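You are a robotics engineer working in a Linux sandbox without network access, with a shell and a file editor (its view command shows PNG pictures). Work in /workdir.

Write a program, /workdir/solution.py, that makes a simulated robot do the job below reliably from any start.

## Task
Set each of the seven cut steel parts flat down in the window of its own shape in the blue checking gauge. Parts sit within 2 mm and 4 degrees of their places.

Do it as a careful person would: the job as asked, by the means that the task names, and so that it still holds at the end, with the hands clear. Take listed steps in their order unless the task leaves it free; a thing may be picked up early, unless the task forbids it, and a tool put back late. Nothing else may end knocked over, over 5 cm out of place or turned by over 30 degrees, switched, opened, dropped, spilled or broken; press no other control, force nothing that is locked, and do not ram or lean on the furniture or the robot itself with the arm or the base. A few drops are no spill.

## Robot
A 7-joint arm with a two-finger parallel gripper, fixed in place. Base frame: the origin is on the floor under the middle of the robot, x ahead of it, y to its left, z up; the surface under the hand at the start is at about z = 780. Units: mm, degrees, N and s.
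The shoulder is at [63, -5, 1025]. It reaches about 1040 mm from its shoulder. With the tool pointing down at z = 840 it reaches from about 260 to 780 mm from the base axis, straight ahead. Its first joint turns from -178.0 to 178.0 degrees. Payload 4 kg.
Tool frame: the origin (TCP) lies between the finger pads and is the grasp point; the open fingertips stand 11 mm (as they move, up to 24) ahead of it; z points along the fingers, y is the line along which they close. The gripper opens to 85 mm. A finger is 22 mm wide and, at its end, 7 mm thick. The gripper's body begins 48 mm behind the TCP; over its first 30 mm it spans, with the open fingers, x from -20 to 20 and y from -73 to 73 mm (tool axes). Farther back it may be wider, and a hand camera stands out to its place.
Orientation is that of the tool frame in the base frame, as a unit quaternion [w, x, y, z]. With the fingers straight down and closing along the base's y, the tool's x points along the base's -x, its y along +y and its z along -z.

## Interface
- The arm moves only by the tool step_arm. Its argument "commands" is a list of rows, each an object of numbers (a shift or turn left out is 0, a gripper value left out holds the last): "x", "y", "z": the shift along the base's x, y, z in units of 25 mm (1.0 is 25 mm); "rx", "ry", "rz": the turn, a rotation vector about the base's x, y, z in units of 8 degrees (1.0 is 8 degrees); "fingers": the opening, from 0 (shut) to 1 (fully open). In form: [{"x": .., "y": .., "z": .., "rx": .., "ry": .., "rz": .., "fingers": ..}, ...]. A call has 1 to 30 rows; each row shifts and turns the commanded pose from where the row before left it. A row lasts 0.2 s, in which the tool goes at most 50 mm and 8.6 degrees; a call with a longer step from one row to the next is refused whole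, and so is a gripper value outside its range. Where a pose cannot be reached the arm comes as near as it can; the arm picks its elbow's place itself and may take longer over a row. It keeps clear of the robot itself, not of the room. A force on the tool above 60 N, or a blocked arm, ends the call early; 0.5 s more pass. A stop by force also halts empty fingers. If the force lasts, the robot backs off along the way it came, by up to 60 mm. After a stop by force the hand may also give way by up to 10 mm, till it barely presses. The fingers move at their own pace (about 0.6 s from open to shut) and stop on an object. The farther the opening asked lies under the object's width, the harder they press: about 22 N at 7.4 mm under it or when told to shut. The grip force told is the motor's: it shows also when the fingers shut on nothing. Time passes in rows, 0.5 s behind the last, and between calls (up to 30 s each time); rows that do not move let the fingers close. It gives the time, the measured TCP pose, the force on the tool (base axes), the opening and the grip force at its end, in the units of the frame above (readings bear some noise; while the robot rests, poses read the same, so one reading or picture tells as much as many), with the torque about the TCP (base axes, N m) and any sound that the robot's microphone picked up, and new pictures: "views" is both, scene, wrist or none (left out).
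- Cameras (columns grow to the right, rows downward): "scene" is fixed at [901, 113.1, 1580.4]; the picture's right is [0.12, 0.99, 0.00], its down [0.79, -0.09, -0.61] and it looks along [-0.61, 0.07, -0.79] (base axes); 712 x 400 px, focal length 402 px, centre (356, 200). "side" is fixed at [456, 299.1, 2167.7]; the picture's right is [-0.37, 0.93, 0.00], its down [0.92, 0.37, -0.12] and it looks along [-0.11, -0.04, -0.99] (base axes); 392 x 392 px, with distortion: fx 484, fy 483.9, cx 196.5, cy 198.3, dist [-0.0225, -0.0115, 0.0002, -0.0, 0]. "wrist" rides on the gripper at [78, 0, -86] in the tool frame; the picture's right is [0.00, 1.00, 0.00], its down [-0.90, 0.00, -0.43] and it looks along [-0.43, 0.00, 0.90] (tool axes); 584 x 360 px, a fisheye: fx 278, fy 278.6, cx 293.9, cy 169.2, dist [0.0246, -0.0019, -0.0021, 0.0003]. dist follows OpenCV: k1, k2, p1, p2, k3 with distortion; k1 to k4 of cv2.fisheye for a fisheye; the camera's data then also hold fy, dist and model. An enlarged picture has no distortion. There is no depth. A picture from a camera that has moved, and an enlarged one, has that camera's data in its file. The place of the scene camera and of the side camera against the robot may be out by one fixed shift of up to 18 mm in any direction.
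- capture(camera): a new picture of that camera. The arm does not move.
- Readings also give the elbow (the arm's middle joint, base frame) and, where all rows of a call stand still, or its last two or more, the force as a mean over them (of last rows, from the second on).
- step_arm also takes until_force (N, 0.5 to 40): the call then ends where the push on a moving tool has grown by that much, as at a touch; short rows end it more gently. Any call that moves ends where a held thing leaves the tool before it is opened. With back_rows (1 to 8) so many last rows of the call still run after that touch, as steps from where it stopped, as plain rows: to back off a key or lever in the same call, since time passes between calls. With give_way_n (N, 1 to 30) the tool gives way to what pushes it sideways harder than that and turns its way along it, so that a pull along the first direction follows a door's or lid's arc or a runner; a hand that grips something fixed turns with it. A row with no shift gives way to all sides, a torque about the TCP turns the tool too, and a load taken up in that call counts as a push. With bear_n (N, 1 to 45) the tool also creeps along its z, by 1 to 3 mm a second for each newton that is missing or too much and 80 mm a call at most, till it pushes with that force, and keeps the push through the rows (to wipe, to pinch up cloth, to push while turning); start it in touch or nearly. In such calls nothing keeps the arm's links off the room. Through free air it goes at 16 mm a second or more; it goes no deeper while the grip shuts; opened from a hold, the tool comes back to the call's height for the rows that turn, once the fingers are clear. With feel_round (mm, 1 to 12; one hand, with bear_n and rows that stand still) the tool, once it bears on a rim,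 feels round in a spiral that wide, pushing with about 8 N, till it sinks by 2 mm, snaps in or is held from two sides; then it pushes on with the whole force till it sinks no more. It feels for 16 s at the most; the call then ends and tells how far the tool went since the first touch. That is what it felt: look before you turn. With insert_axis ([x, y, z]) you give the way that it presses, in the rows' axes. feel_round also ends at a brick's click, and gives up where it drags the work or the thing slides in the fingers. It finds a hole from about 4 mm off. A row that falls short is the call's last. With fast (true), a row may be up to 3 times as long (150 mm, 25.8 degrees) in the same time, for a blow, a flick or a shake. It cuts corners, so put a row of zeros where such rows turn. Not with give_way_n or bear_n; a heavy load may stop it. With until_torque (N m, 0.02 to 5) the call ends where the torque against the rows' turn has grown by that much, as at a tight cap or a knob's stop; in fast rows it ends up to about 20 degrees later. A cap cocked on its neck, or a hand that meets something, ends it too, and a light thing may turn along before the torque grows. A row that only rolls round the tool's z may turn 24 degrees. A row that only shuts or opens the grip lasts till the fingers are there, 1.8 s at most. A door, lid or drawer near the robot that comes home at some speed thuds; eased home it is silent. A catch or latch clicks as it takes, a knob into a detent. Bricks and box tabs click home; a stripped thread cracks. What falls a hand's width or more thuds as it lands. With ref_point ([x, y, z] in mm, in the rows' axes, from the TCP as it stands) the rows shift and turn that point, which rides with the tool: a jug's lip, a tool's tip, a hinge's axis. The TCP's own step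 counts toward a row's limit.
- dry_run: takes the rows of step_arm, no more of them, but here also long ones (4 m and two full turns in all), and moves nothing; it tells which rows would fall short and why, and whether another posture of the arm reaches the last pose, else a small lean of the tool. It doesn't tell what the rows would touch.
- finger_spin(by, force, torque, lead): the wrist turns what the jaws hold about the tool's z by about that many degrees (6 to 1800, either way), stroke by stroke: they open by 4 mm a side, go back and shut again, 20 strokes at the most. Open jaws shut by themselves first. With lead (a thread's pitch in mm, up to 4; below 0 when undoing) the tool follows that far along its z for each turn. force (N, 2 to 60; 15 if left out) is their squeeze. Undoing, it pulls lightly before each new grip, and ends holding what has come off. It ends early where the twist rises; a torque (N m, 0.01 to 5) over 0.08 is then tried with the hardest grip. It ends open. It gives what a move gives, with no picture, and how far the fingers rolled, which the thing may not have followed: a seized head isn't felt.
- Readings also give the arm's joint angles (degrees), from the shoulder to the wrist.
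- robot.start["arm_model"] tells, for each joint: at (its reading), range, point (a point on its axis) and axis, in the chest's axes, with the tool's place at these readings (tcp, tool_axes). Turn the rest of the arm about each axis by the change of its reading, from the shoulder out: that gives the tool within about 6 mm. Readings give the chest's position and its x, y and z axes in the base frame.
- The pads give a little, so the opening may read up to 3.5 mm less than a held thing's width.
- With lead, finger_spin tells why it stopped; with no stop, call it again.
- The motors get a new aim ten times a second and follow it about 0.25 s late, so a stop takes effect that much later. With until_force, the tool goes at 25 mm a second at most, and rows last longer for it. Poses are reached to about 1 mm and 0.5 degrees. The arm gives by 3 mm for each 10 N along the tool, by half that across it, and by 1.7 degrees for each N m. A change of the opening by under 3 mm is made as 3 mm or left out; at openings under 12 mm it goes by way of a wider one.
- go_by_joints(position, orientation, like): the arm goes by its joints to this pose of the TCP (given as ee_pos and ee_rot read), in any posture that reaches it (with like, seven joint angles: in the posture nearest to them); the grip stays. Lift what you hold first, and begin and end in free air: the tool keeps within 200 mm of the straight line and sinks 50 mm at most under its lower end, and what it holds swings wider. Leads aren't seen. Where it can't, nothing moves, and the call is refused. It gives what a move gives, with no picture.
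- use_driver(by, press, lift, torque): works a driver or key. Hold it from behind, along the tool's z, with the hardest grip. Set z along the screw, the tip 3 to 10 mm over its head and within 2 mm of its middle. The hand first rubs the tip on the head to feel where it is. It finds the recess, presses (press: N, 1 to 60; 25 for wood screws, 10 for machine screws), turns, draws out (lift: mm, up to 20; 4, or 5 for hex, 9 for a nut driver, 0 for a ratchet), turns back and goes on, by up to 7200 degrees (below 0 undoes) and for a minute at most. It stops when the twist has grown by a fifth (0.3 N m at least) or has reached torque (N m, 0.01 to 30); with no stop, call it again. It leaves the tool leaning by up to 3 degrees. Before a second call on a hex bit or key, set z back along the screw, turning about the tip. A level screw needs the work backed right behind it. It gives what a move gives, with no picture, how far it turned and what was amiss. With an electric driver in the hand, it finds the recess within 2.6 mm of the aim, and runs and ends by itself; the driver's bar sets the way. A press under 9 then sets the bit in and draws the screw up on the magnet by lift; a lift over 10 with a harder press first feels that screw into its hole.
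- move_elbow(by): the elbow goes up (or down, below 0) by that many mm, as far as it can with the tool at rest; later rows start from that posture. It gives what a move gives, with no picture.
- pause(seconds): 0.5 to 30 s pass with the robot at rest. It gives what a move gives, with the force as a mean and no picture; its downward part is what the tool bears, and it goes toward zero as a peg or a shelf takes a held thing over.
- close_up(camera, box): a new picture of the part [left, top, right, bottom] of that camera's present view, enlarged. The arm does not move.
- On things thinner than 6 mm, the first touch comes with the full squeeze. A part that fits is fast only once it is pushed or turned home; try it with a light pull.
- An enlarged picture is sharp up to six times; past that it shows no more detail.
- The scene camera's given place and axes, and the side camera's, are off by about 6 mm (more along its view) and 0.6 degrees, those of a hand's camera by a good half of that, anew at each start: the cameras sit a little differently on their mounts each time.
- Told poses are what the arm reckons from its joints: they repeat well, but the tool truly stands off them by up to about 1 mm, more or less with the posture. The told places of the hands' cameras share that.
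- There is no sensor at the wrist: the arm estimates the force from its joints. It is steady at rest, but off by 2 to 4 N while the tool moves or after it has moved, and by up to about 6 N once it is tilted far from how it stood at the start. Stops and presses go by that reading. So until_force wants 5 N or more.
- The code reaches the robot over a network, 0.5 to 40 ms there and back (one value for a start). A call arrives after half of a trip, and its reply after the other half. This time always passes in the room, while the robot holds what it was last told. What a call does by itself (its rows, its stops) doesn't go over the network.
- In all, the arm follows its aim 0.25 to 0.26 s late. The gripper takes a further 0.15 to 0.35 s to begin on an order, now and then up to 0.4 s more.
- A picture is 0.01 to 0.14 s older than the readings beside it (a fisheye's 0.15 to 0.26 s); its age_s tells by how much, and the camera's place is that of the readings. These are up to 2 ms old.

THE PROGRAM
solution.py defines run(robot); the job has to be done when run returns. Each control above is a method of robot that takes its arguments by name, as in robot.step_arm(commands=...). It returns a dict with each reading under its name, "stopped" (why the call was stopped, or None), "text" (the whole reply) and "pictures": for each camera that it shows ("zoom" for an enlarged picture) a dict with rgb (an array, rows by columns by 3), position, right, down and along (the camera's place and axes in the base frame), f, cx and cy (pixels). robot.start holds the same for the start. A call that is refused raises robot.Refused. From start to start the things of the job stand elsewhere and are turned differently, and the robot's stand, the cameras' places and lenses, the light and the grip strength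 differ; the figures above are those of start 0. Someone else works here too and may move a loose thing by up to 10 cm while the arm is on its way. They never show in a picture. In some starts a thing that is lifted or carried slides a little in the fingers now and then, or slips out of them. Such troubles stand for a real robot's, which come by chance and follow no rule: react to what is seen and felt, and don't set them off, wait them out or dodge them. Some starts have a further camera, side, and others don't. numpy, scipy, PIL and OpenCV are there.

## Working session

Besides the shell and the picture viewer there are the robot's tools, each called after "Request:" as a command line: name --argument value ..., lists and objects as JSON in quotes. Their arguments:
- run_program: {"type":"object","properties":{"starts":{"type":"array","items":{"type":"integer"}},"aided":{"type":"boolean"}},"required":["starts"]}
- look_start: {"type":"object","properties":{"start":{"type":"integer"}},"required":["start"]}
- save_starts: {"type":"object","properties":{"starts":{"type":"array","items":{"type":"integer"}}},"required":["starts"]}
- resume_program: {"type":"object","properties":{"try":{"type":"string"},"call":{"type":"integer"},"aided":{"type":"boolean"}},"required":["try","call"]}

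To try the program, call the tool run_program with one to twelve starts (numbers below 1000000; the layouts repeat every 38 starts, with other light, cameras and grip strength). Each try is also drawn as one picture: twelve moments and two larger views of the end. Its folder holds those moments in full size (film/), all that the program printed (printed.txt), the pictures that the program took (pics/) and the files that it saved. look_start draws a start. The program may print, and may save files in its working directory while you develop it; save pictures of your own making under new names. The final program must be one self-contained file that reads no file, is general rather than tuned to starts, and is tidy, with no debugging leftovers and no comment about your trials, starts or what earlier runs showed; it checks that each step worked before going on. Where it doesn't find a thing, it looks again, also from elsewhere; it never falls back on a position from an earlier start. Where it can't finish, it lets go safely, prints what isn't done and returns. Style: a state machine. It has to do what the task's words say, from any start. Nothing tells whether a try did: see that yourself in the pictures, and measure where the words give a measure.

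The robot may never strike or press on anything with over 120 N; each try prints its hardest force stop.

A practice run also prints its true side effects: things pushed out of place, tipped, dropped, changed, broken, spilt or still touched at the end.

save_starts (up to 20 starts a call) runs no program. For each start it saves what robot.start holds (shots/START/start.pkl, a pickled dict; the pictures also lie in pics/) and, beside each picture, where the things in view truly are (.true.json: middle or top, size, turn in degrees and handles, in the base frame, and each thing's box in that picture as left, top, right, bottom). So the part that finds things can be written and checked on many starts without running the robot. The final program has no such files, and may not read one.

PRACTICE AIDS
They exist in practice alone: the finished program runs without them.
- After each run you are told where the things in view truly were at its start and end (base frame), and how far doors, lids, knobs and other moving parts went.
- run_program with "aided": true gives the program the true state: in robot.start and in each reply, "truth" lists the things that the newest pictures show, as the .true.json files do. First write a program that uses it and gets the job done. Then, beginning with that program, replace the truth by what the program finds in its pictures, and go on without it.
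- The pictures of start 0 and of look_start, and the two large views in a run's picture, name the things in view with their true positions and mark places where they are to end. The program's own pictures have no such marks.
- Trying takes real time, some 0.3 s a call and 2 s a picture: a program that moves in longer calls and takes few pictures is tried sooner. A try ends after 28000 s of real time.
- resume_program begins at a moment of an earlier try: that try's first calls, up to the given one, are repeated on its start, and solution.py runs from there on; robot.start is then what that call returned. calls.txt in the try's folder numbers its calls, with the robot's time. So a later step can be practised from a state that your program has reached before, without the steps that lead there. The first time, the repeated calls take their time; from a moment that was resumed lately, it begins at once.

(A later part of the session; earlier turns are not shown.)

View /workdir/v/w0.png

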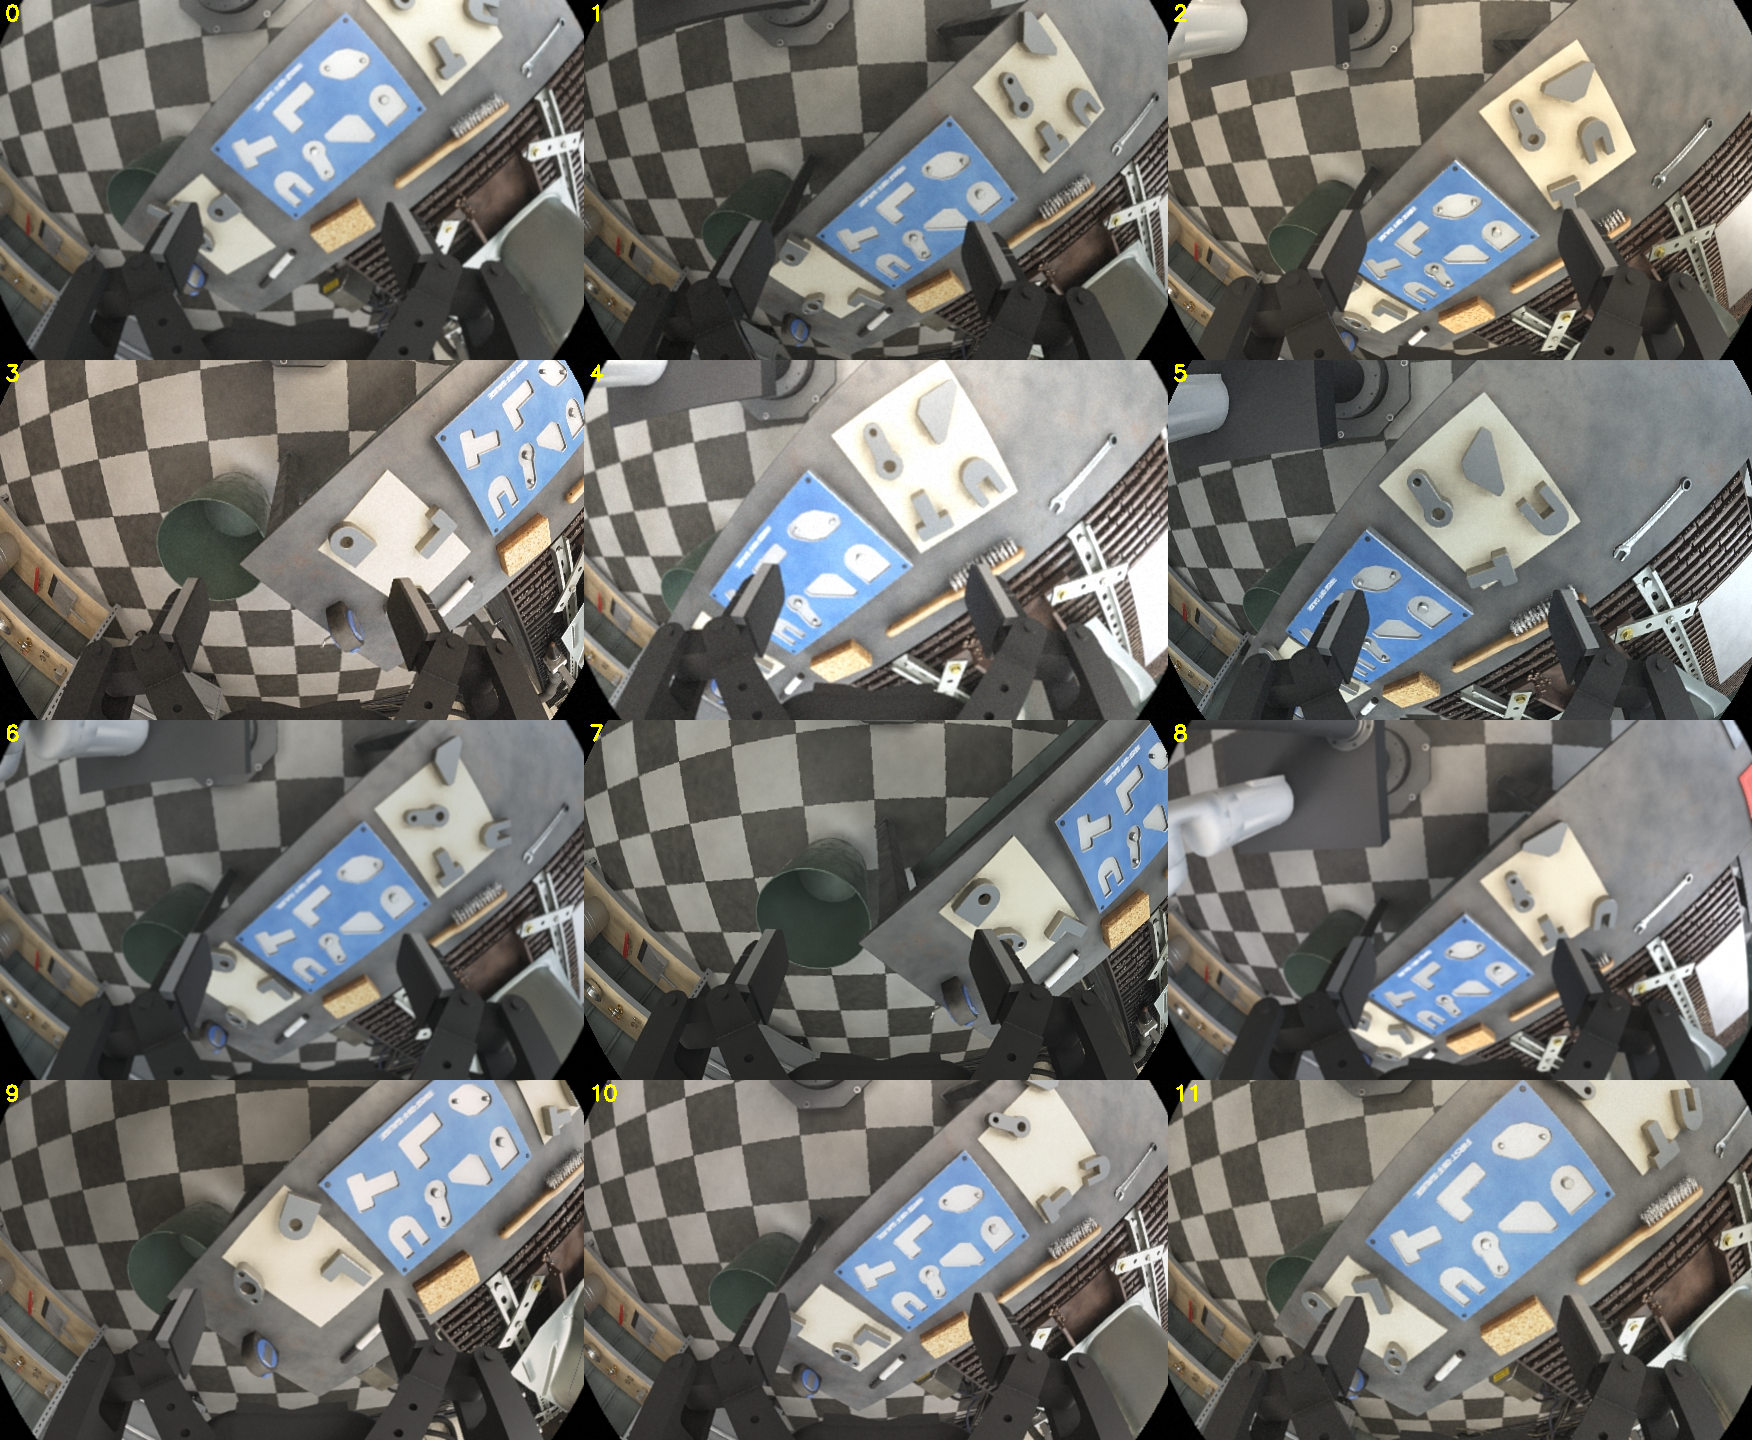

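View /workdir/v/s0.png

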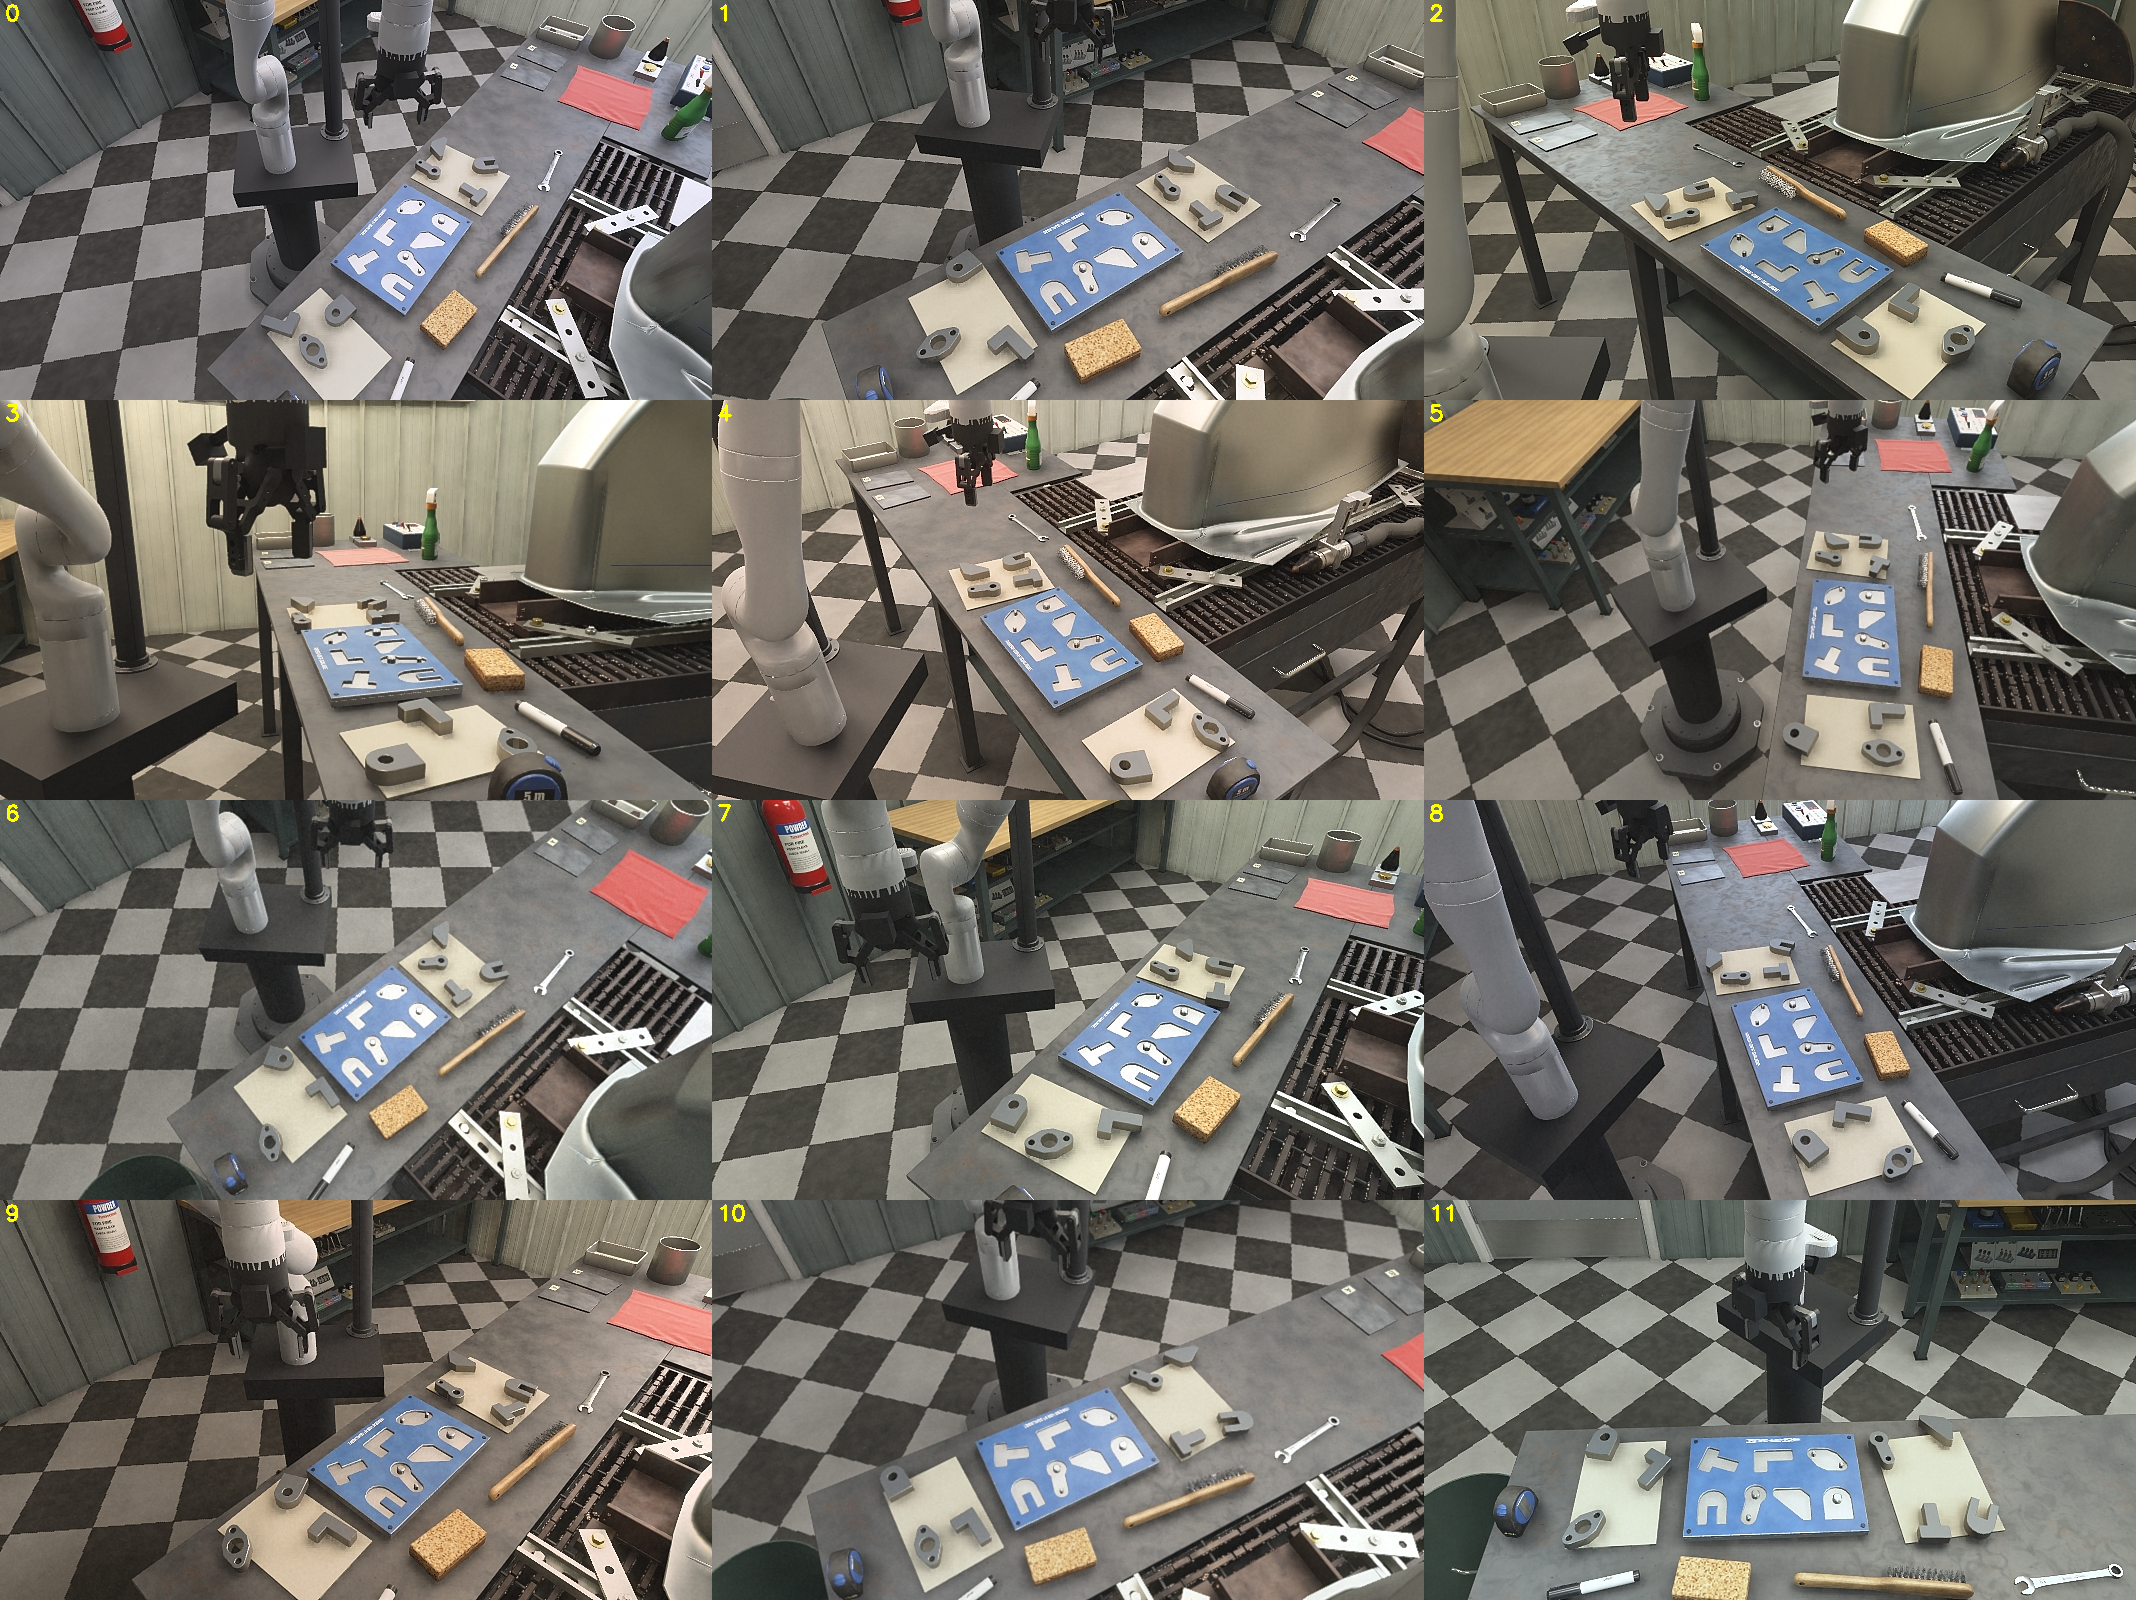

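```bash
cd /workdir; python3 -c "
import json,pickle,numpy as np
for i in range(38):
    d=pickle.load(open(f'shots/{i}/start.pkl','rb'))
    T={}
    for c in d['pictures']:
        for t in json.load(open(f'shots/{i}/pics/000_{c}.true.json'))['things']: T[t['name']]=t
    g=T.get('checking gauge',{'centre':None,'yaw':None})
    w=d['pictures']['wrist']
    print(i,d['ee_pos'],d['ee_rot'],d['joint angles'],len(d['pictures']),w['f'],w['cx'],w['cy'],'G',g['centre'],g['yaw'], d['chest position'])
    print('     ',' '.join('%s(%d,%d,%d|%d r%d t%d)'%(n[4:],*t['centre'],t['yaw'],np.hypot(*t['centre'][:2]),t['tilt']) for n,t in sorted(T.items()) if n.startswith('cut')))
"
```

```text
0 [352.3, 253.9, 1122.1] [0.0, 0.0, 1.0, 0.0] [31.9, 10.4, -11.1, 81.1, 2.0, 88.7, 137.1] 3 278.0 293.9 169.2 G [406.0, 294.0, 792.0] -45.0 [-0.1, 0.0, 1024.9]
      angle(563,5,795|154 r563 t0) flange(632,66,795|124 r635 t0) fork(190,559,795|0 r590 t0) gusset(112,462,795|20 r475 t0) link(185,402,795|132 r442 t0) lug(559,123,795|-143 r572 t0) tee(280,496,795|-50 r569 t0)
1 [317.8, 326.3, 1095.0] [-0.001, -0.001, 1.0, 0.0] [51.5, 14.2, 0.0, 80.9, 0.0, 84.9, 128.6] 3 278.0 293.9 169.2 G [512.0, 400.0, 792.0] -45.0 [0.1, 0.0, 1025.0]
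      angle(733,306,795|-34 r794 t0) flange(749,189,795|-130 r772 t0) fork(305,671,795|-34 r737 t0) gusset(204,565,795|92 r600 t0) link(299,536,795|128 r613 t0) lug(594,172,795|-125 r618 t0) tee(367,615,795|-47 r716 t0)
2 [213.1, 407.3, 1075.2] [0.0, -0.001, 1.0, 0.0] [68.7, 17.1, -0.8, 80.6, 0.2, 82.3, 110.6] 3 278.0 293.9 169.2 G [477.0, 364.0, 792.0] -45.0 [-0.1, 0.1, 1024.8]
      angle(667,248,795|-41 r711 t0) flange(720,155,795|-41 r736 t0) fork(266,606,795|-61 r661 t0) gusset(180,551,795|167 r579 t0) link(250,498,795|119 r557 t0) lug(575,167,795|-138 r598 t0) tee(369,577,795|114 r684 t0)
3 [458.5, -22.6, 1038.5] [0.0, 0.001, 1.0, -0.001] [125.9, -51.8, 74.1, 94.1, 50.1, 99.9, 130.8] 3 278.0 293.9 169.2 G [371.0, 329.0, 792.0] -45.0 [-0.0, 0.1, 1024.9]
      angle(541,173,795|-124 r567 t0) flange(667,157,795|35 r685 t0) fork(218,608,795|169 r645 t0) gusset(81,511,795|-164 r517 t0) link(156,413,795|51 r441 t0) lug(555,52,795|143 r557 t0) tee(284,530,795|135 r601 t0)
4 [259.1, 379.7, 1048.7] [0.0, 0.0, 1.0, 0.0] [60.8, 16.9, -1.9, 85.8, 0.6, 77.3, 117.3] 3 278.0 293.9 169.2 G [442.0, 258.0, 792.0] -45.0 [-0.1, 0.1, 1024.9]
      angle(670,122,795|-40 r681 t0) flange(742,89,795|45 r747 t0) fork(275,518,795|-46 r586 t0) gusset(191,462,795|36 r499 t0) link(242,388,795|116 r457 t0) lug(618,-9,795|112 r618 t0) tee(325,451,795|-59 r555 t0)
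5 [198.8, 414.7, 1026.9] [0.0, 0.0, 1.0, 0.0] [70.3, 18.8, -1.3, 87.3, 0.5, 73.9, 108.3] 3 278.0 293.9 169.2 G [442.0, 258.0, 792.0] -45.0 [-0.1, -0.1, 1024.9]
      angle(647,154,795|-40 r665 t0) flange(691,94,795|-50 r697 t0) fork(242,523,795|134 r576 t0) gusset(180,450,795|60 r484 t0) link(224,379,795|121 r440 t0) lug(576,-8,794|113 r576 t8) tee(331,456,795|22 r563 t0)
6 [225.3, 301.1, 1119.6] [0.0, -0.001, 1.0, 0.0] [60.8, 4.0, -0.2, 88.8, 0.0, 87.2, 119.0] 3 278.0 293.9 169.2 G [406.0, 364.0, 792.0] -45.0 [-0.2, 0.0, 1024.9]
      angle(574,256,795|-52 r628 t0) flange(676,161,794|110 r694 t10) fork(236,652,795|19 r693 t0) gusset(124,538,795|38 r552 t0) link(217,504,795|-171 r548 t0) lug(497,154,795|-11 r520 t0) tee(299,556,795|-52 r631 t0)
7 [463.7, -40.9, 1024.4] [0.0, -0.001, 1.0, 0.0] [-137.6, -41.6, -87.0, 91.9, -41.5, 90.6, -128.9] 3 278.0 293.9 169.2 G None None [0.1, 0.1, 1025.0]
      angle(613,265,795|-21 r667 t0) flange(627,149,795|179 r644 t0) fork(207,609,795|-33 r643 t0) gusset(126,564,795|26 r577 t0) link(203,474,795|129 r515 t0) lug(556,95,795|57 r564 t0) tee(310,563,795|-118 r642 t0)
8 [104.0, 361.8, 1116.6] [0.0, 0.0, 1.0, -0.001] [82.9, 6.9, 0.1, 86.0, 0.0, 87.1, 97.2] 3 278.0 293.9 169.2 G None None [-0.1, -0.0, 1024.9]
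      angle(626,207,795|-75 r659 t0) flange(731,155,795|-17 r747 t0) fork(265,624,795|-83 r677 t0) gusset(126,486,795|168 r502 t0) link(224,454,795|120 r506 t0) lug(578,114,795|65 r589 t0) tee(303,522,795|-55 r603 t0)
9 [513.7, 13.0, 1062.5] [0.001, 0.0, 1.0, 0.001] [136.4, -45.1, 88.6, 80.7, 45.6, 97.4, 139.2] 3 278.0 293.9 169.2 G [477.0, 223.0, 792.0] -45.0 [0.1, 0.0, 1024.6]
      angle(648,94,795|-38 r654 t0) flange(668,-54,794|-74 r670 t11) fork(291,500,795|-39 r578 t0) gusset(180,396,795|85 r434 t0) link(291,346,795|127 r452 t0) lug(560,19,795|-109 r560 t0) tee(363,461,795|-155 r586 t0)
10 [380.4, 232.1, 1131.0] [-0.001, 0.0, 1.0, 0.001] [29.2, 11.5, -8.3, 78.1, 1.5, 90.6, 142.6] 3 278.0 293.9 169.2 G [513.0, 329.0, 792.0] -45.0 [0.1, -0.1, 1024.7]
      angle(713,219,795|-37 r745 t0) flange(762,162,795|-47 r779 t0) fork(339,635,795|-154 r719 t0) gusset(190,493,795|168 r528 t0) link(287,435,795|173 r521 t0) lug(672,46,795|143 r673 t0) tee(411,551,795|-136 r687 t0)
11 [434.2, 326.5, 1063.6] [0.0, 0.0, 1.0, 0.0] [39.8, 26.0, -1.9, 69.6, 0.8, 84.5, 138.4] 3 278.0 293.9 169.2 G [477.0, 364.0, 792.0] -45.0 [0.1, 0.0, 1024.6]
      angle(607,184,795|-79 r634 t0) flange(753,200,795|-88 r779 t0) fork(299,662,795|109 r726 t0) gusset(187,506,795|-58 r539 t8) link(293,460,795|-33 r545 t0) lug(627,77,795|122 r631 t0) tee(358,607,795|-48 r704 t0)
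12 [457.8, 43.9, 1100.1] [0.0, 0.0, 1.0, 0.0] [-42.2, 35.1, -88.4, 81.4, 35.3, 96.1, 138.4] 3 278.0 293.9 169.2 G [406.0, 364.0, 792.0] -45.0 [0.0, -0.0, 1024.9]
      angle(640,246,795|76 r685 t0) flange(660,148,794|126 r676 t12) fork(214,657,795|-27 r690 t0) gusset(151,549,795|45 r569 t0) link(200,470,795|5 r510 t0) lug(487,144,795|113 r507 t0) tee(285,559,795|-50 r627 t0)
13 [244.2, 286.0, 1122.6] [0.0, 0.0, 1.0, 0.0] [56.9, 3.5, 0.0, 88.8, 0.0, 87.7, 123.0] 3 278.0 293.9 169.2 G [477.0, 435.0, 792.0] -45.0 [-0.1, -0.1, 1024.8]
      angle(615,268,795|-148 r670 t0) flange(726,239,795|61 r764 t0) fork(308,683,795|141 r749 t0) gusset(194,597,795|-17 r627 t0) link(293,546,795|16 r619 t0) lug(604,171,795|67 r627 t0) tee(364,624,795|79 r722 t0)
14 [426.4, -171.3, 1073.4] [0.0, -0.001, 1.0, 0.0] [-1.2, 13.6, 31.2, 87.5, -7.1, 80.9, -147.1] 3 278.0 293.9 169.2 G None None [0.1, 0.1, 1024.8]
      angle(641,154,795|-150 r659 t0) flange(728,81,795|140 r732 t0) fork(238,507,795|-34 r560 t0) gusset(166,434,795|48 r464 t0) link(231,372,795|128 r437 t0) lug(561,35,795|34 r562 t0) tee(323,469,795|153 r569 t0)
15 [399.3, 228.0, 1129.6] [0.0, 0.0, 1.0, 0.0] [23.1, 13.7, -14.3, 75.9, 3.4, 90.9, 143.0] 3 278.0 293.9 169.2 G [513.0, 329.0, 792.0] -45.0 [-0.1, -0.0, 1024.7]
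      angle(704,194,795|-47 r730 t0) flange(805,159,795|46 r820 t0) fork(324,556,795|-37 r643 t0) gusset(236,474,795|-137 r529 t0) link(307,410,795|-30 r512 t0) lug(670,91,795|-132 r676 t0) tee(387,506,795|125 r637 t0)
16 [265.4, 376.3, 1093.1] [0.0, 0.0, 1.0, 0.0] [62.0, 15.8, 1.1, 79.1, -0.3, 85.0, 119.1] 3 278.0 293.9 169.2 G [442.0, 400.0, 792.0] -45.0 [0.1, 0.2, 1024.9]
      angle(640,288,795|104 r701 t0) flange(697,203,795|-2 r725 t0) fork(267,682,795|-58 r732 t0) gusset(141,557,795|-176 r574 t0) link(243,517,795|119 r571 t0) lug(611,163,795|-26 r632 t0) tee(353,606,795|-103 r701 t0)
17 [455.9, -61.0, 1048.0] [0.0, 0.0, 1.0, -0.001] [118.4, -45.2, 80.3, 92.7, 44.7, 95.0, 142.8] 3 278.0 293.9 169.2 G None None [-0.2, 0.2, 1024.7]
      angle(656,229,795|-37 r694 t0) flange(725,168,795|170 r744 t0) fork(308,652,795|163 r721 t0) gusset(211,573,795|32 r610 t0) link(257,496,795|112 r558 t0) lug(634,93,795|3 r640 t0) tee(352,568,795|-69 r668 t0)
18 [458.6, 40.6, 1036.1] [0.0, 0.0, 1.0, 0.0] [-37.8, 25.1, -63.9, 91.3, 22.9, 78.0, 151.2] 3 278.0 293.9 169.2 G [513.0, 329.0, 792.0] -45.0 [0.1, -0.0, 1024.7]
      angle(714,204,795|-42 r742 t0) flange(755,115,795|46 r763 t0) fork(321,624,795|174 r701 t0) gusset(223,514,795|17 r560 t0) link(336,457,795|-175 r567 t0) lug(632,75,795|60 r636 t0) tee(392,523,795|-50 r653 t0)
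19 [249.7, 381.3, 1072.4] [0.001, 0.0, 1.0, 0.001] [61.8, 15.8, -2.1, 82.9, 0.6, 81.1, 116.0] 3 278.0 293.9 169.2 G [371.0, 400.0, 792.0] -45.0 [0.1, -0.0, 1024.8]
      angle(570,270,795|-6 r630 t0) flange(662,227,795|24 r699 t0) fork(183,656,795|-4 r681 t0) gusset(98,595,795|22 r603 t0) link(176,508,795|125 r537 t0) lug(538,116,795|-62 r550 t0) tee(248,583,795|-50 r633 t0)
20 [441.5, -127.2, 1048.1] [-0.001, 0.0, 1.0, 0.001] [4.7, 14.1, 30.3, 91.5, -7.3, 76.5, -153.5] 3 278.0 293.9 169.2 G None None [0.1, -0.0, 1024.6]
      angle(707,180,795|-51 r729 t0) flange(749,30,794|-23 r749 t12) fork(334,551,795|-17 r644 t0) gusset(264,478,795|-72 r546 t0) link(349,427,795|129 r551 t0) lug(665,96,795|73 r671 t0) tee(415,507,795|-46 r655 t0)
21 [259.1, 272.9, 1108.5] [0.0, -0.001, 1.0, 0.0] [53.4, 3.3, -0.2, 91.6, 0.0, 85.0, 126.4] 3 278.0 293.9 169.2 G [477.0, 364.0, 792.0] -45.0 [-0.0, -0.2, 1024.8]
      angle(674,262,795|16 r723 t0) flange(745,171,795|-142 r764 t0) fork(297,618,795|-37 r685 t0) gusset(212,569,795|-91 r607 t0) link(295,475,795|-66 r559 t0) lug(636,169,795|-171 r658 t0) tee(356,559,795|-50 r662 t0)
22 [215.0, 382.7, 1122.1] [0.0, 0.0, 1.0, 0.0] [69.6, 13.5, 2.5, 76.9, -0.6, 89.6, 112.8] 3 278.0 293.9 169.2 G None None [-0.0, 0.2, 1024.8]
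      angle(672,125,795|-39 r683 t0) flange(798,114,795|-122 r806 t0) fork(321,525,795|41 r615 t0) gusset(253,435,795|-158 r503 t0) link(304,373,795|126 r481 t0) lug(693,-24,795|85 r693 t8) tee(405,483,795|38 r630 t0)
23 [128.4, 353.8, 1131.1] [0.0, -0.001, 1.0, 0.0] [78.4, 6.3, -0.5, 84.2, 0.0, 89.5, 101.2] 3 278.0 293.9 169.2 G None None [-0.1, -0.1, 1024.9]
      angle(640,260,795|-34 r690 t0) flange(711,243,795|-49 r751 t0) fork(268,647,795|-37 r700 t0) gusset(192,578,795|45 r609 t0) link(243,492,795|-93 r548 t0) lug(627,139,795|77 r642 t0) tee(327,587,795|-50 r671 t0)
24 [256.2, 381.5, 1083.2] [-0.001, 0.001, 1.0, -0.001] [60.8, 16.3, -2.6, 80.3, 0.7, 83.5, 116.6] 3 278.0 293.9 169.2 G [407.0, 435.0, 792.0] -45.0 [-0.0, -0.1, 1024.8]
      angle(651,242,795|-109 r694 t0) flange(585,157,794|-94 r605 t8) fork(262,708,795|34 r754 t0) gusset(122,584,795|-157 r596 t0) link(216,558,795|120 r598 t0) lug(507,233,795|-90 r557 t0) tee(295,626,795|-55 r692 t0)
25 [456.3, -62.7, 1048.3] [0.001, 0.001, 1.0, 0.0] [118.0, -44.8, 80.7, 92.6, 44.3, 94.5, 143.5] 3 278.0 293.9 169.2 G None None [-0.0, 0.1, 1024.8]
      angle(572,247,795|-25 r623 t0) flange(705,190,794|110 r730 t10) fork(179,625,795|30 r650 t0) gusset(151,549,795|45 r569 t0) link(194,472,795|124 r510 t0) lug(531,134,795|-32 r547 t0) tee(276,520,795|-55 r588 t0)
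26 [187.6, 326.1, 1120.4] [0.0, 0.0, 1.0, 0.0] [68.4, 4.9, 0.0, 87.6, 0.0, 87.5, 111.6] 3 278.0 293.9 169.2 G [477.0, 294.0, 792.0] -45.0 [0.2, 0.0, 1024.8]
      angle(667,166,795|-139 r687 t0) flange(733,124,795|-44 r743 t0) fork(301,545,795|-39 r622 t0) gusset(175,475,795|23 r506 t0) link(264,441,795|-47 r513 t0) lug(636,27,795|-60 r636 t0) tee(358,484,795|-52 r602 t0)
27 [440.4, 318.6, 1055.3] [0.0, 0.0, 1.0, 0.0] [36.8, 26.1, -5.0, 71.0, 2.2, 83.0, 138.4] 3 278.0 293.9 169.2 G [477.0, 435.0, 792.0] -45.0 [0.0, -0.1, 1024.7]
      angle(617,290,795|108 r681 t0) flange(705,203,795|-60 r733 t13) fork(269,710,795|-41 r759 t0) gusset(202,584,795|-142 r617 t0) link(282,565,795|128 r631 t0) lug(569,213,795|-58 r607 t0) tee(360,638,795|-48 r732 t0)
28 [441.0, 133.4, 1063.9] [0.0, -0.001, 1.0, 0.0] [-22.3, 22.8, -60.5, 86.8, 19.9, 82.0, 141.0] 3 278.0 293.9 169.2 G [513.0, 258.0, 792.0] -45.0 [-0.1, 0.1, 1024.8]
      angle(724,158,795|157 r741 t0) flange(782,74,795|-145 r785 t0) fork(326,549,795|92 r638 t0) gusset(237,457,795|41 r514 t0) link(294,387,795|121 r486 t0) lug(675,-6,795|12 r675 t0) tee(372,457,795|-54 r589 t0)
29 [410.5, 206.5, 1118.6] [0.0, 0.0, 1.0, 0.0] [15.3, 13.9, -20.2, 78.1, 4.7, 88.9, 145.0] 3 278.0 293.9 169.2 G [477.0, 223.0, 792.0] -45.0 [0.2, 0.1, 1024.9]
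      angle(679,91,795|-41 r685 t0) flange(729,5,795|-81 r729 t0) fork(244,476,795|174 r534 t0) gusset(192,399,795|-51 r442 t0) link(254,327,795|-100 r414 t0) lug(617,-49,795|130 r618 t0) tee(347,419,795|-32 r544 t0)
30 [453.6, 73.7, 1048.4] [-0.001, 0.0, 1.0, 0.0] [-33.3, 24.7, -64.6, 89.5, 22.5, 80.2, 146.9] 3 278.0 293.9 169.2 G [512.0, 400.0, 792.0] -45.0 [-0.1, -0.0, 1024.9]
      angle(773,263,795|50 r816 t0) flange(713,98,794|175 r719 t9) fork(328,660,795|-35 r737 t0) gusset(211,548,795|-159 r587 t0) link(300,486,795|149 r571 t0) lug(649,159,795|44 r668 t0) tee(414,603,795|-24 r731 t0)
31 [282.6, 369.7, 1045.4] [0.0, 0.002, 1.0, 0.001] [56.8, 17.4, -2.6, 85.8, 0.7, 76.7, 120.3] 3 278.0 293.9 169.2 G [442.0, 400.0, 792.0] -45.0 [0.2, 0.1, 1024.9]
      angle(657,236,795|-44 r698 t0) flange(739,258,794|48 r782 t12) fork(263,690,795|-171 r738 t0) gusset(156,571,795|-6 r591 t0) link(229,478,795|-43 r530 t0) lug(603,94,795|-94 r610 t0) tee(310,573,795|48 r651 t0)
32 [454.5, -65.4, 1090.5] [-0.002, -0.001, 1.0, 0.0] [8.8, 12.3, 23.6, 85.1, -4.8, 83.9, -165.0] 3 278.0 293.9 169.2 G None None [0.1, 0.1, 1025.0]
      angle(526,248,795|-41 r581 t0) flange(580,190,795|52 r610 t0) fork(155,618,795|-37 r637 t0) gusset(49,534,795|-25 r536 t0) link(135,450,795|153 r469 t0) lug(463,100,795|-42 r473 t0) tee(247,589,795|61 r638 t0)
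33 [484.7, 245.4, 1060.5] [0.0, 0.0, 1.0, 0.0] [16.9, 26.8, -21.9, 70.9, 9.8, 84.1, 142.3] 3 278.0 293.9 169.2 G [442.0, 400.0, 792.0] -45.0 [0.1, -0.2, 1024.9]
      angle(596,263,795|-175 r651 t0) flange(742,251,795|-133 r783 t8) fork(232,657,795|22 r696 t0) gusset(129,580,795|53 r594 t0) link(289,517,795|118 r592 t0) lug(615,131,795|-102 r628 t0) tee(347,610,795|-64 r701 t0)
34 [75.2, 433.8, 1058.9] [0.0, 0.0, 1.0, 0.001] [85.7, 17.4, -2.9, 83.3, 0.9, 79.3, 91.4] 3 278.0 293.9 169.2 G None None [0.1, -0.0, 1024.6]
      angle(629,361,795|-36 r725 t0) flange(662,239,795|-90 r703 t0) fork(266,769,795|-19 r813 t0) gusset(150,639,795|140 r656 t0) link(242,591,795|125 r638 t0) lug(531,257,795|75 r589 t0) tee(329,657,795|37 r734 t0)
35 [449.7, 95.2, 1090.9] [0.0, -0.001, 1.0, -0.001] [-31.1, 24.5, -68.4, 82.9, 22.8, 87.9, 143.9] 3 278.0 293.9 169.2 G [406.0, 364.0, 792.0] -45.0 [0.0, -0.0, 1024.5]
      angle(610,247,795|64 r658 t0) flange(683,205,795|-32 r713 t0) fork(232,652,795|164 r692 t0) gusset(151,490,795|104 r512 t0) link(207,436,795|-48 r482 t0) lug(534,143,795|133 r552 t0) tee(317,567,795|158 r649 t0)
36 [327.0, 284.5, 1044.8] [0.0, -0.001, 1.0, 0.0] [46.9, 11.9, 0.4, 93.2, -0.1, 74.9, 133.5] 3 278.0 293.9 169.2 G [442.0, 258.0, 792.0] -45.0 [-0.0, 0.1, 1024.7]
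      angle(643,145,795|-39 r659 t0) flange(690,86,795|-49 r695 t0) fork(263,535,795|180 r596 t0) gusset(171,449,795|41 r480 t0) link(228,380,795|121 r443 t0) lug(536,54,795|-1 r538 t0) tee(342,472,795|47 r582 t0)
37 [264.9, 351.5, 1098.9] [0.0, -0.001, 1.0, 0.0] [59.3, 12.9, -0.4, 81.9, 0.1, 85.2, 120.4] 3 278.0 293.9 169.2 G [406.0, 364.0, 792.0] -45.0 [0.0, 0.0, 1024.9]
      angle(635,139,795|-123 r650 t0) flange(689,182,795|48 r712 t0) fork(211,621,795|-36 r655 t0) gusset(129,526,795|9 r541 t0) link(202,486,795|126 r526 t0) lug(554,115,795|-47 r565 t0) tee(272,563,795|-49 r625 t0)
```

View /workdir/v/w2.png

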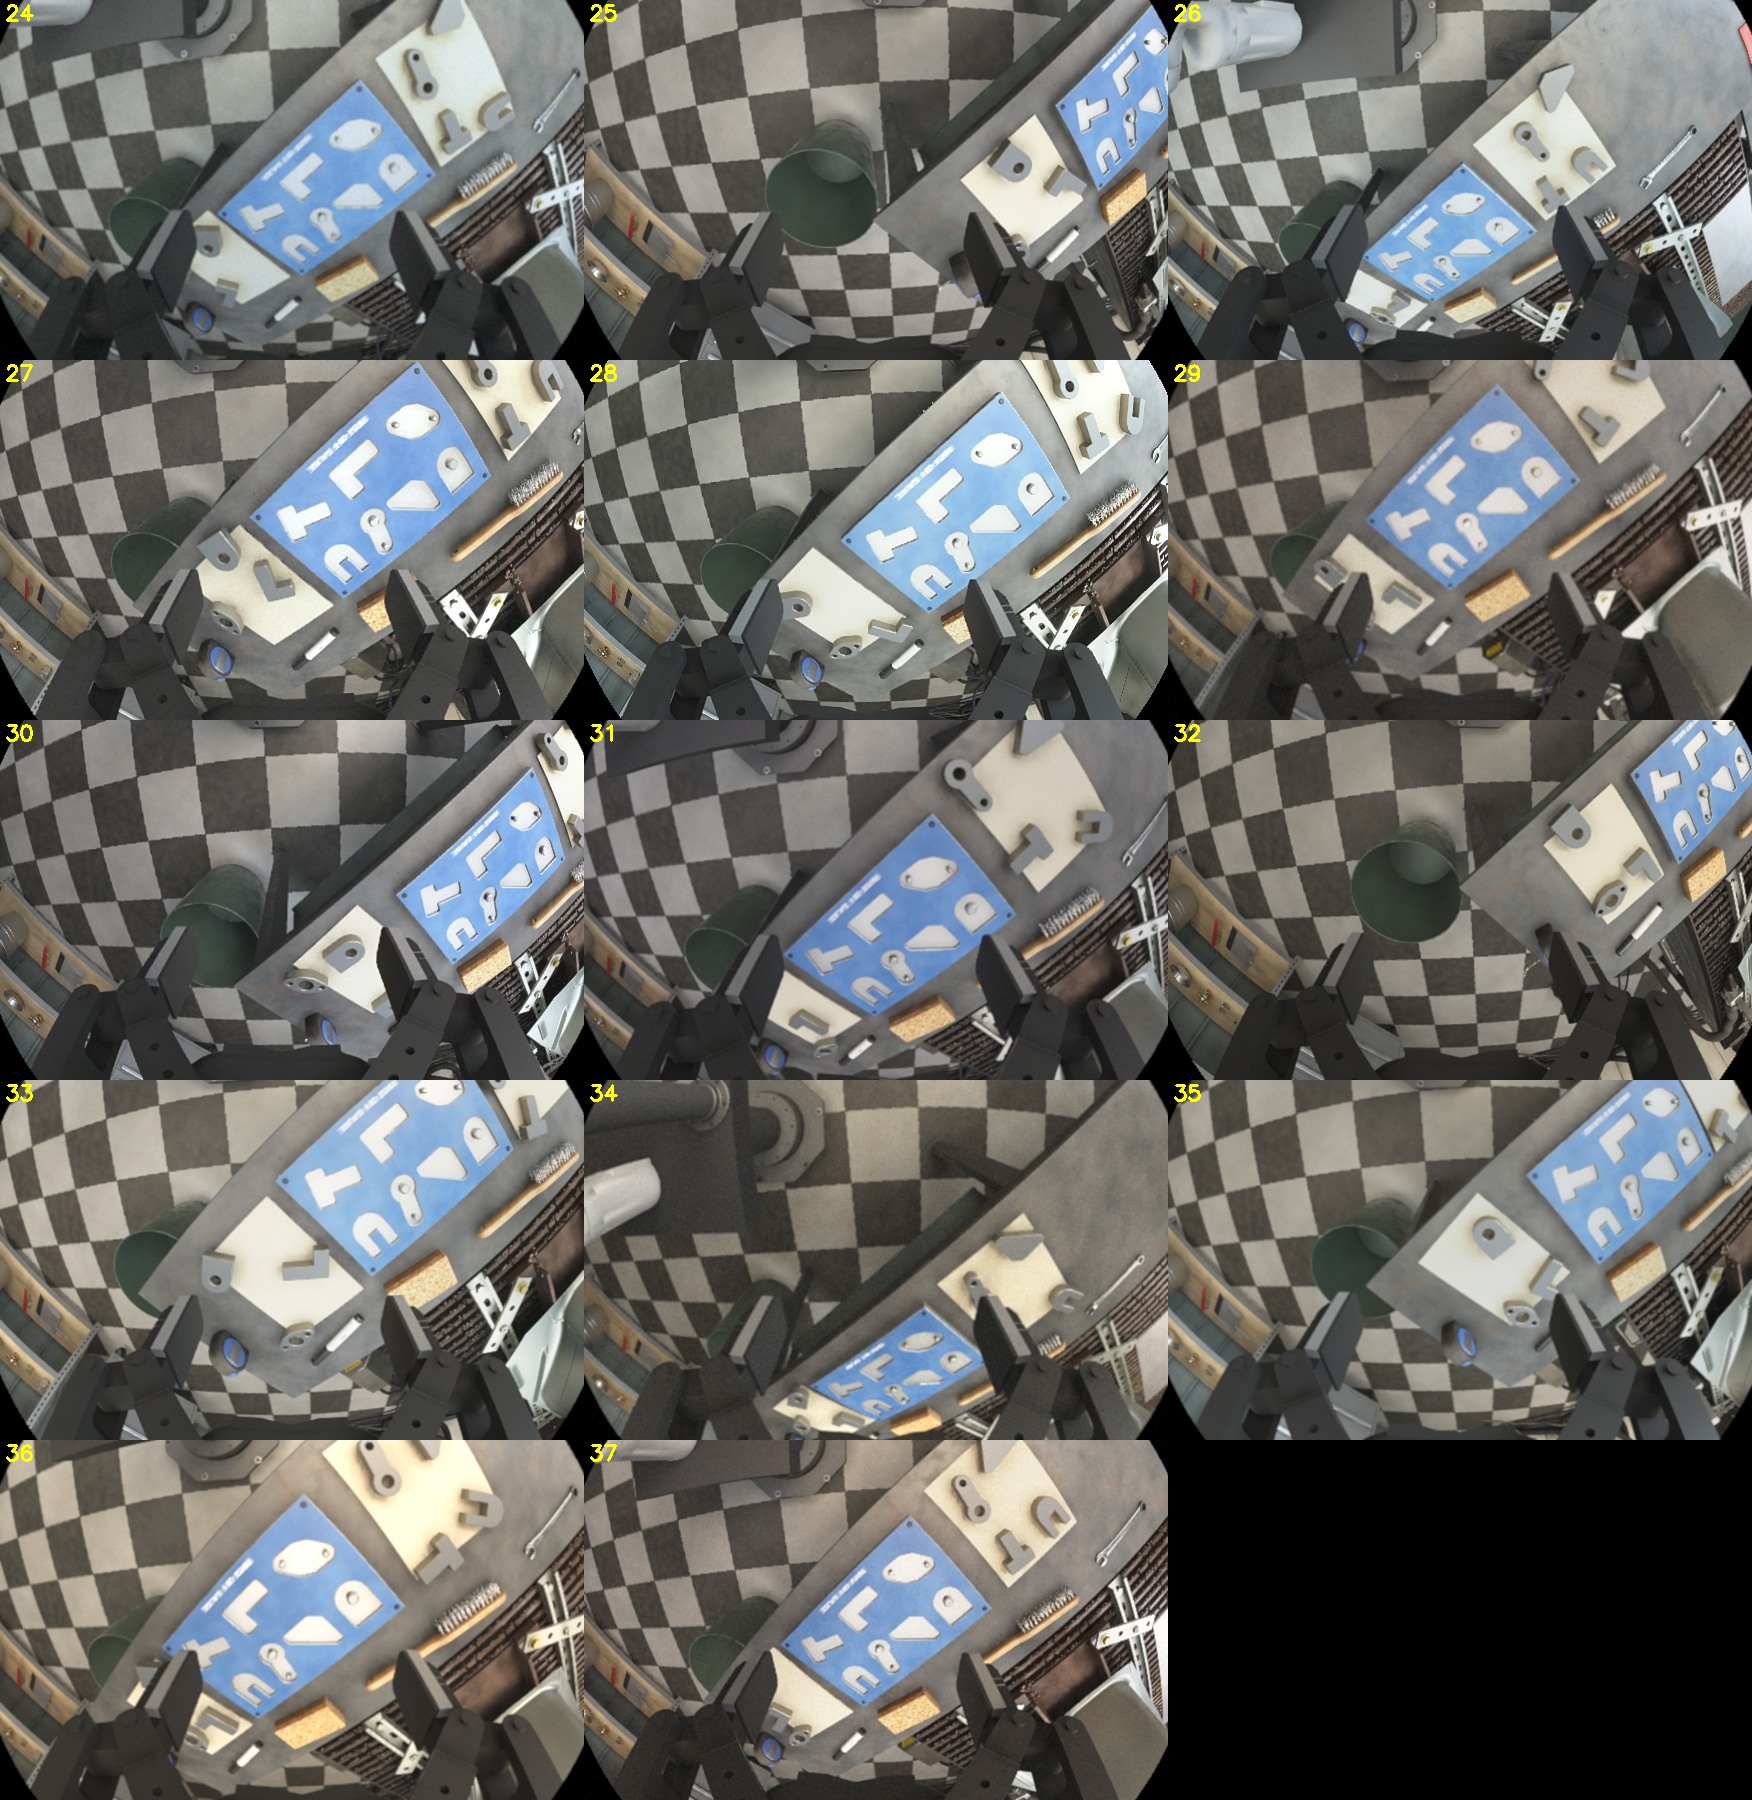

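```bash
cd /workdir; cat > solution.py <<'E'
import numpy as np, pickle, time
from scipy.spatial.transform import Rotation as Rot
def q2R(q): return Rot.from_quat([q[1],q[2],q[3],q[0]]).as_matrix()
def Rz(a): return Rot.from_euler('z',a,degrees=True).as_matrix()
R0=np.diag([-1.,1,-1])
def run(robot):
    st=robot.start
    S={'p':np.array(st['ee_pos']),'R':q2R(st['ee_rot'])}
    def move(p,R,**kw):
        d=np.array(p)-S['p']; rv=Rot.from_matrix(R@S['R'].T).as_rotvec(degrees=True)
        n=int(max(1,np.ceil(np.linalg.norm(d)/40),np.ceil(np.linalg.norm(rv)/8)))
        rows=[dict(x=d[0]/n/25,y=d[1]/n/25,z=d[2]/n/25,rx=rv[0]/n/8,ry=rv[1]/n/8,rz=rv[2]/n/8)]*n
        r=robot.step_arm(commands=rows,**kw)
        S['p']=np.array(p,float);S['R']=R
        print('want',p,'got',r['text'])
        return r
    print(st.get('truth'))
    out={}
    G=np.array([406,294,800.])
    R=Rz(45)@R0
    R=R@Rot.from_euler('y',25.4,degrees=True).as_matrix()
    cam=np.array([78,0,-86.])
    r=move(G+[0,0,300]-R@cam,R,views='both')
    out['g']=r
    t=time.time()
    r=robot.close_up(camera='wrist',box=[140,60,440,280]); out['g1']=r
    print(time.time()-t, r['text'],{k:(v if k!='rgb' else v.shape) for k,v in r['pictures']['zoom'].items()})
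    k=0
    for x in (170,250,330):
      for y in (80,160):
        r=robot.close_up(camera='wrist',box=[x-10,y-10,x+100,y+100]); out['gz%d'%k]=r;k+=1
        print({k:(v if k!='rgb' else v.shape) for k,v in r['pictures']['zoom'].items()})
    r=move(np.array([214,488,1060.])-R@cam,R,views='both'); out['b1']=r
    r=robot.close_up(camera='wrist',box=[140,60,440,280]); out['b1z']=r
    r=move(np.array([585,65,1060.])-R@cam,R,views='both'); out['b2']=r
    r=robot.close_up(camera='wrist',box=[140,60,440,280]); out['b2z']=r
    r=robot.close_up(camera='wrist',box=[0,0,584,360]); out['b2z2']=r
    print({k:(v if k!='rgb' else v.shape) for k,v in r['pictures']['zoom'].items()})
    r=robot.close_up(camera='scene',box=[330,180,480,320]); out['s']=r
    print({k:(v if k!='rgb' else v.shape) for k,v in r['pictures']['zoom'].items()})
    pickle.dump(out,open('out.pkl','wb'))
E
```

```text
(no output)
```

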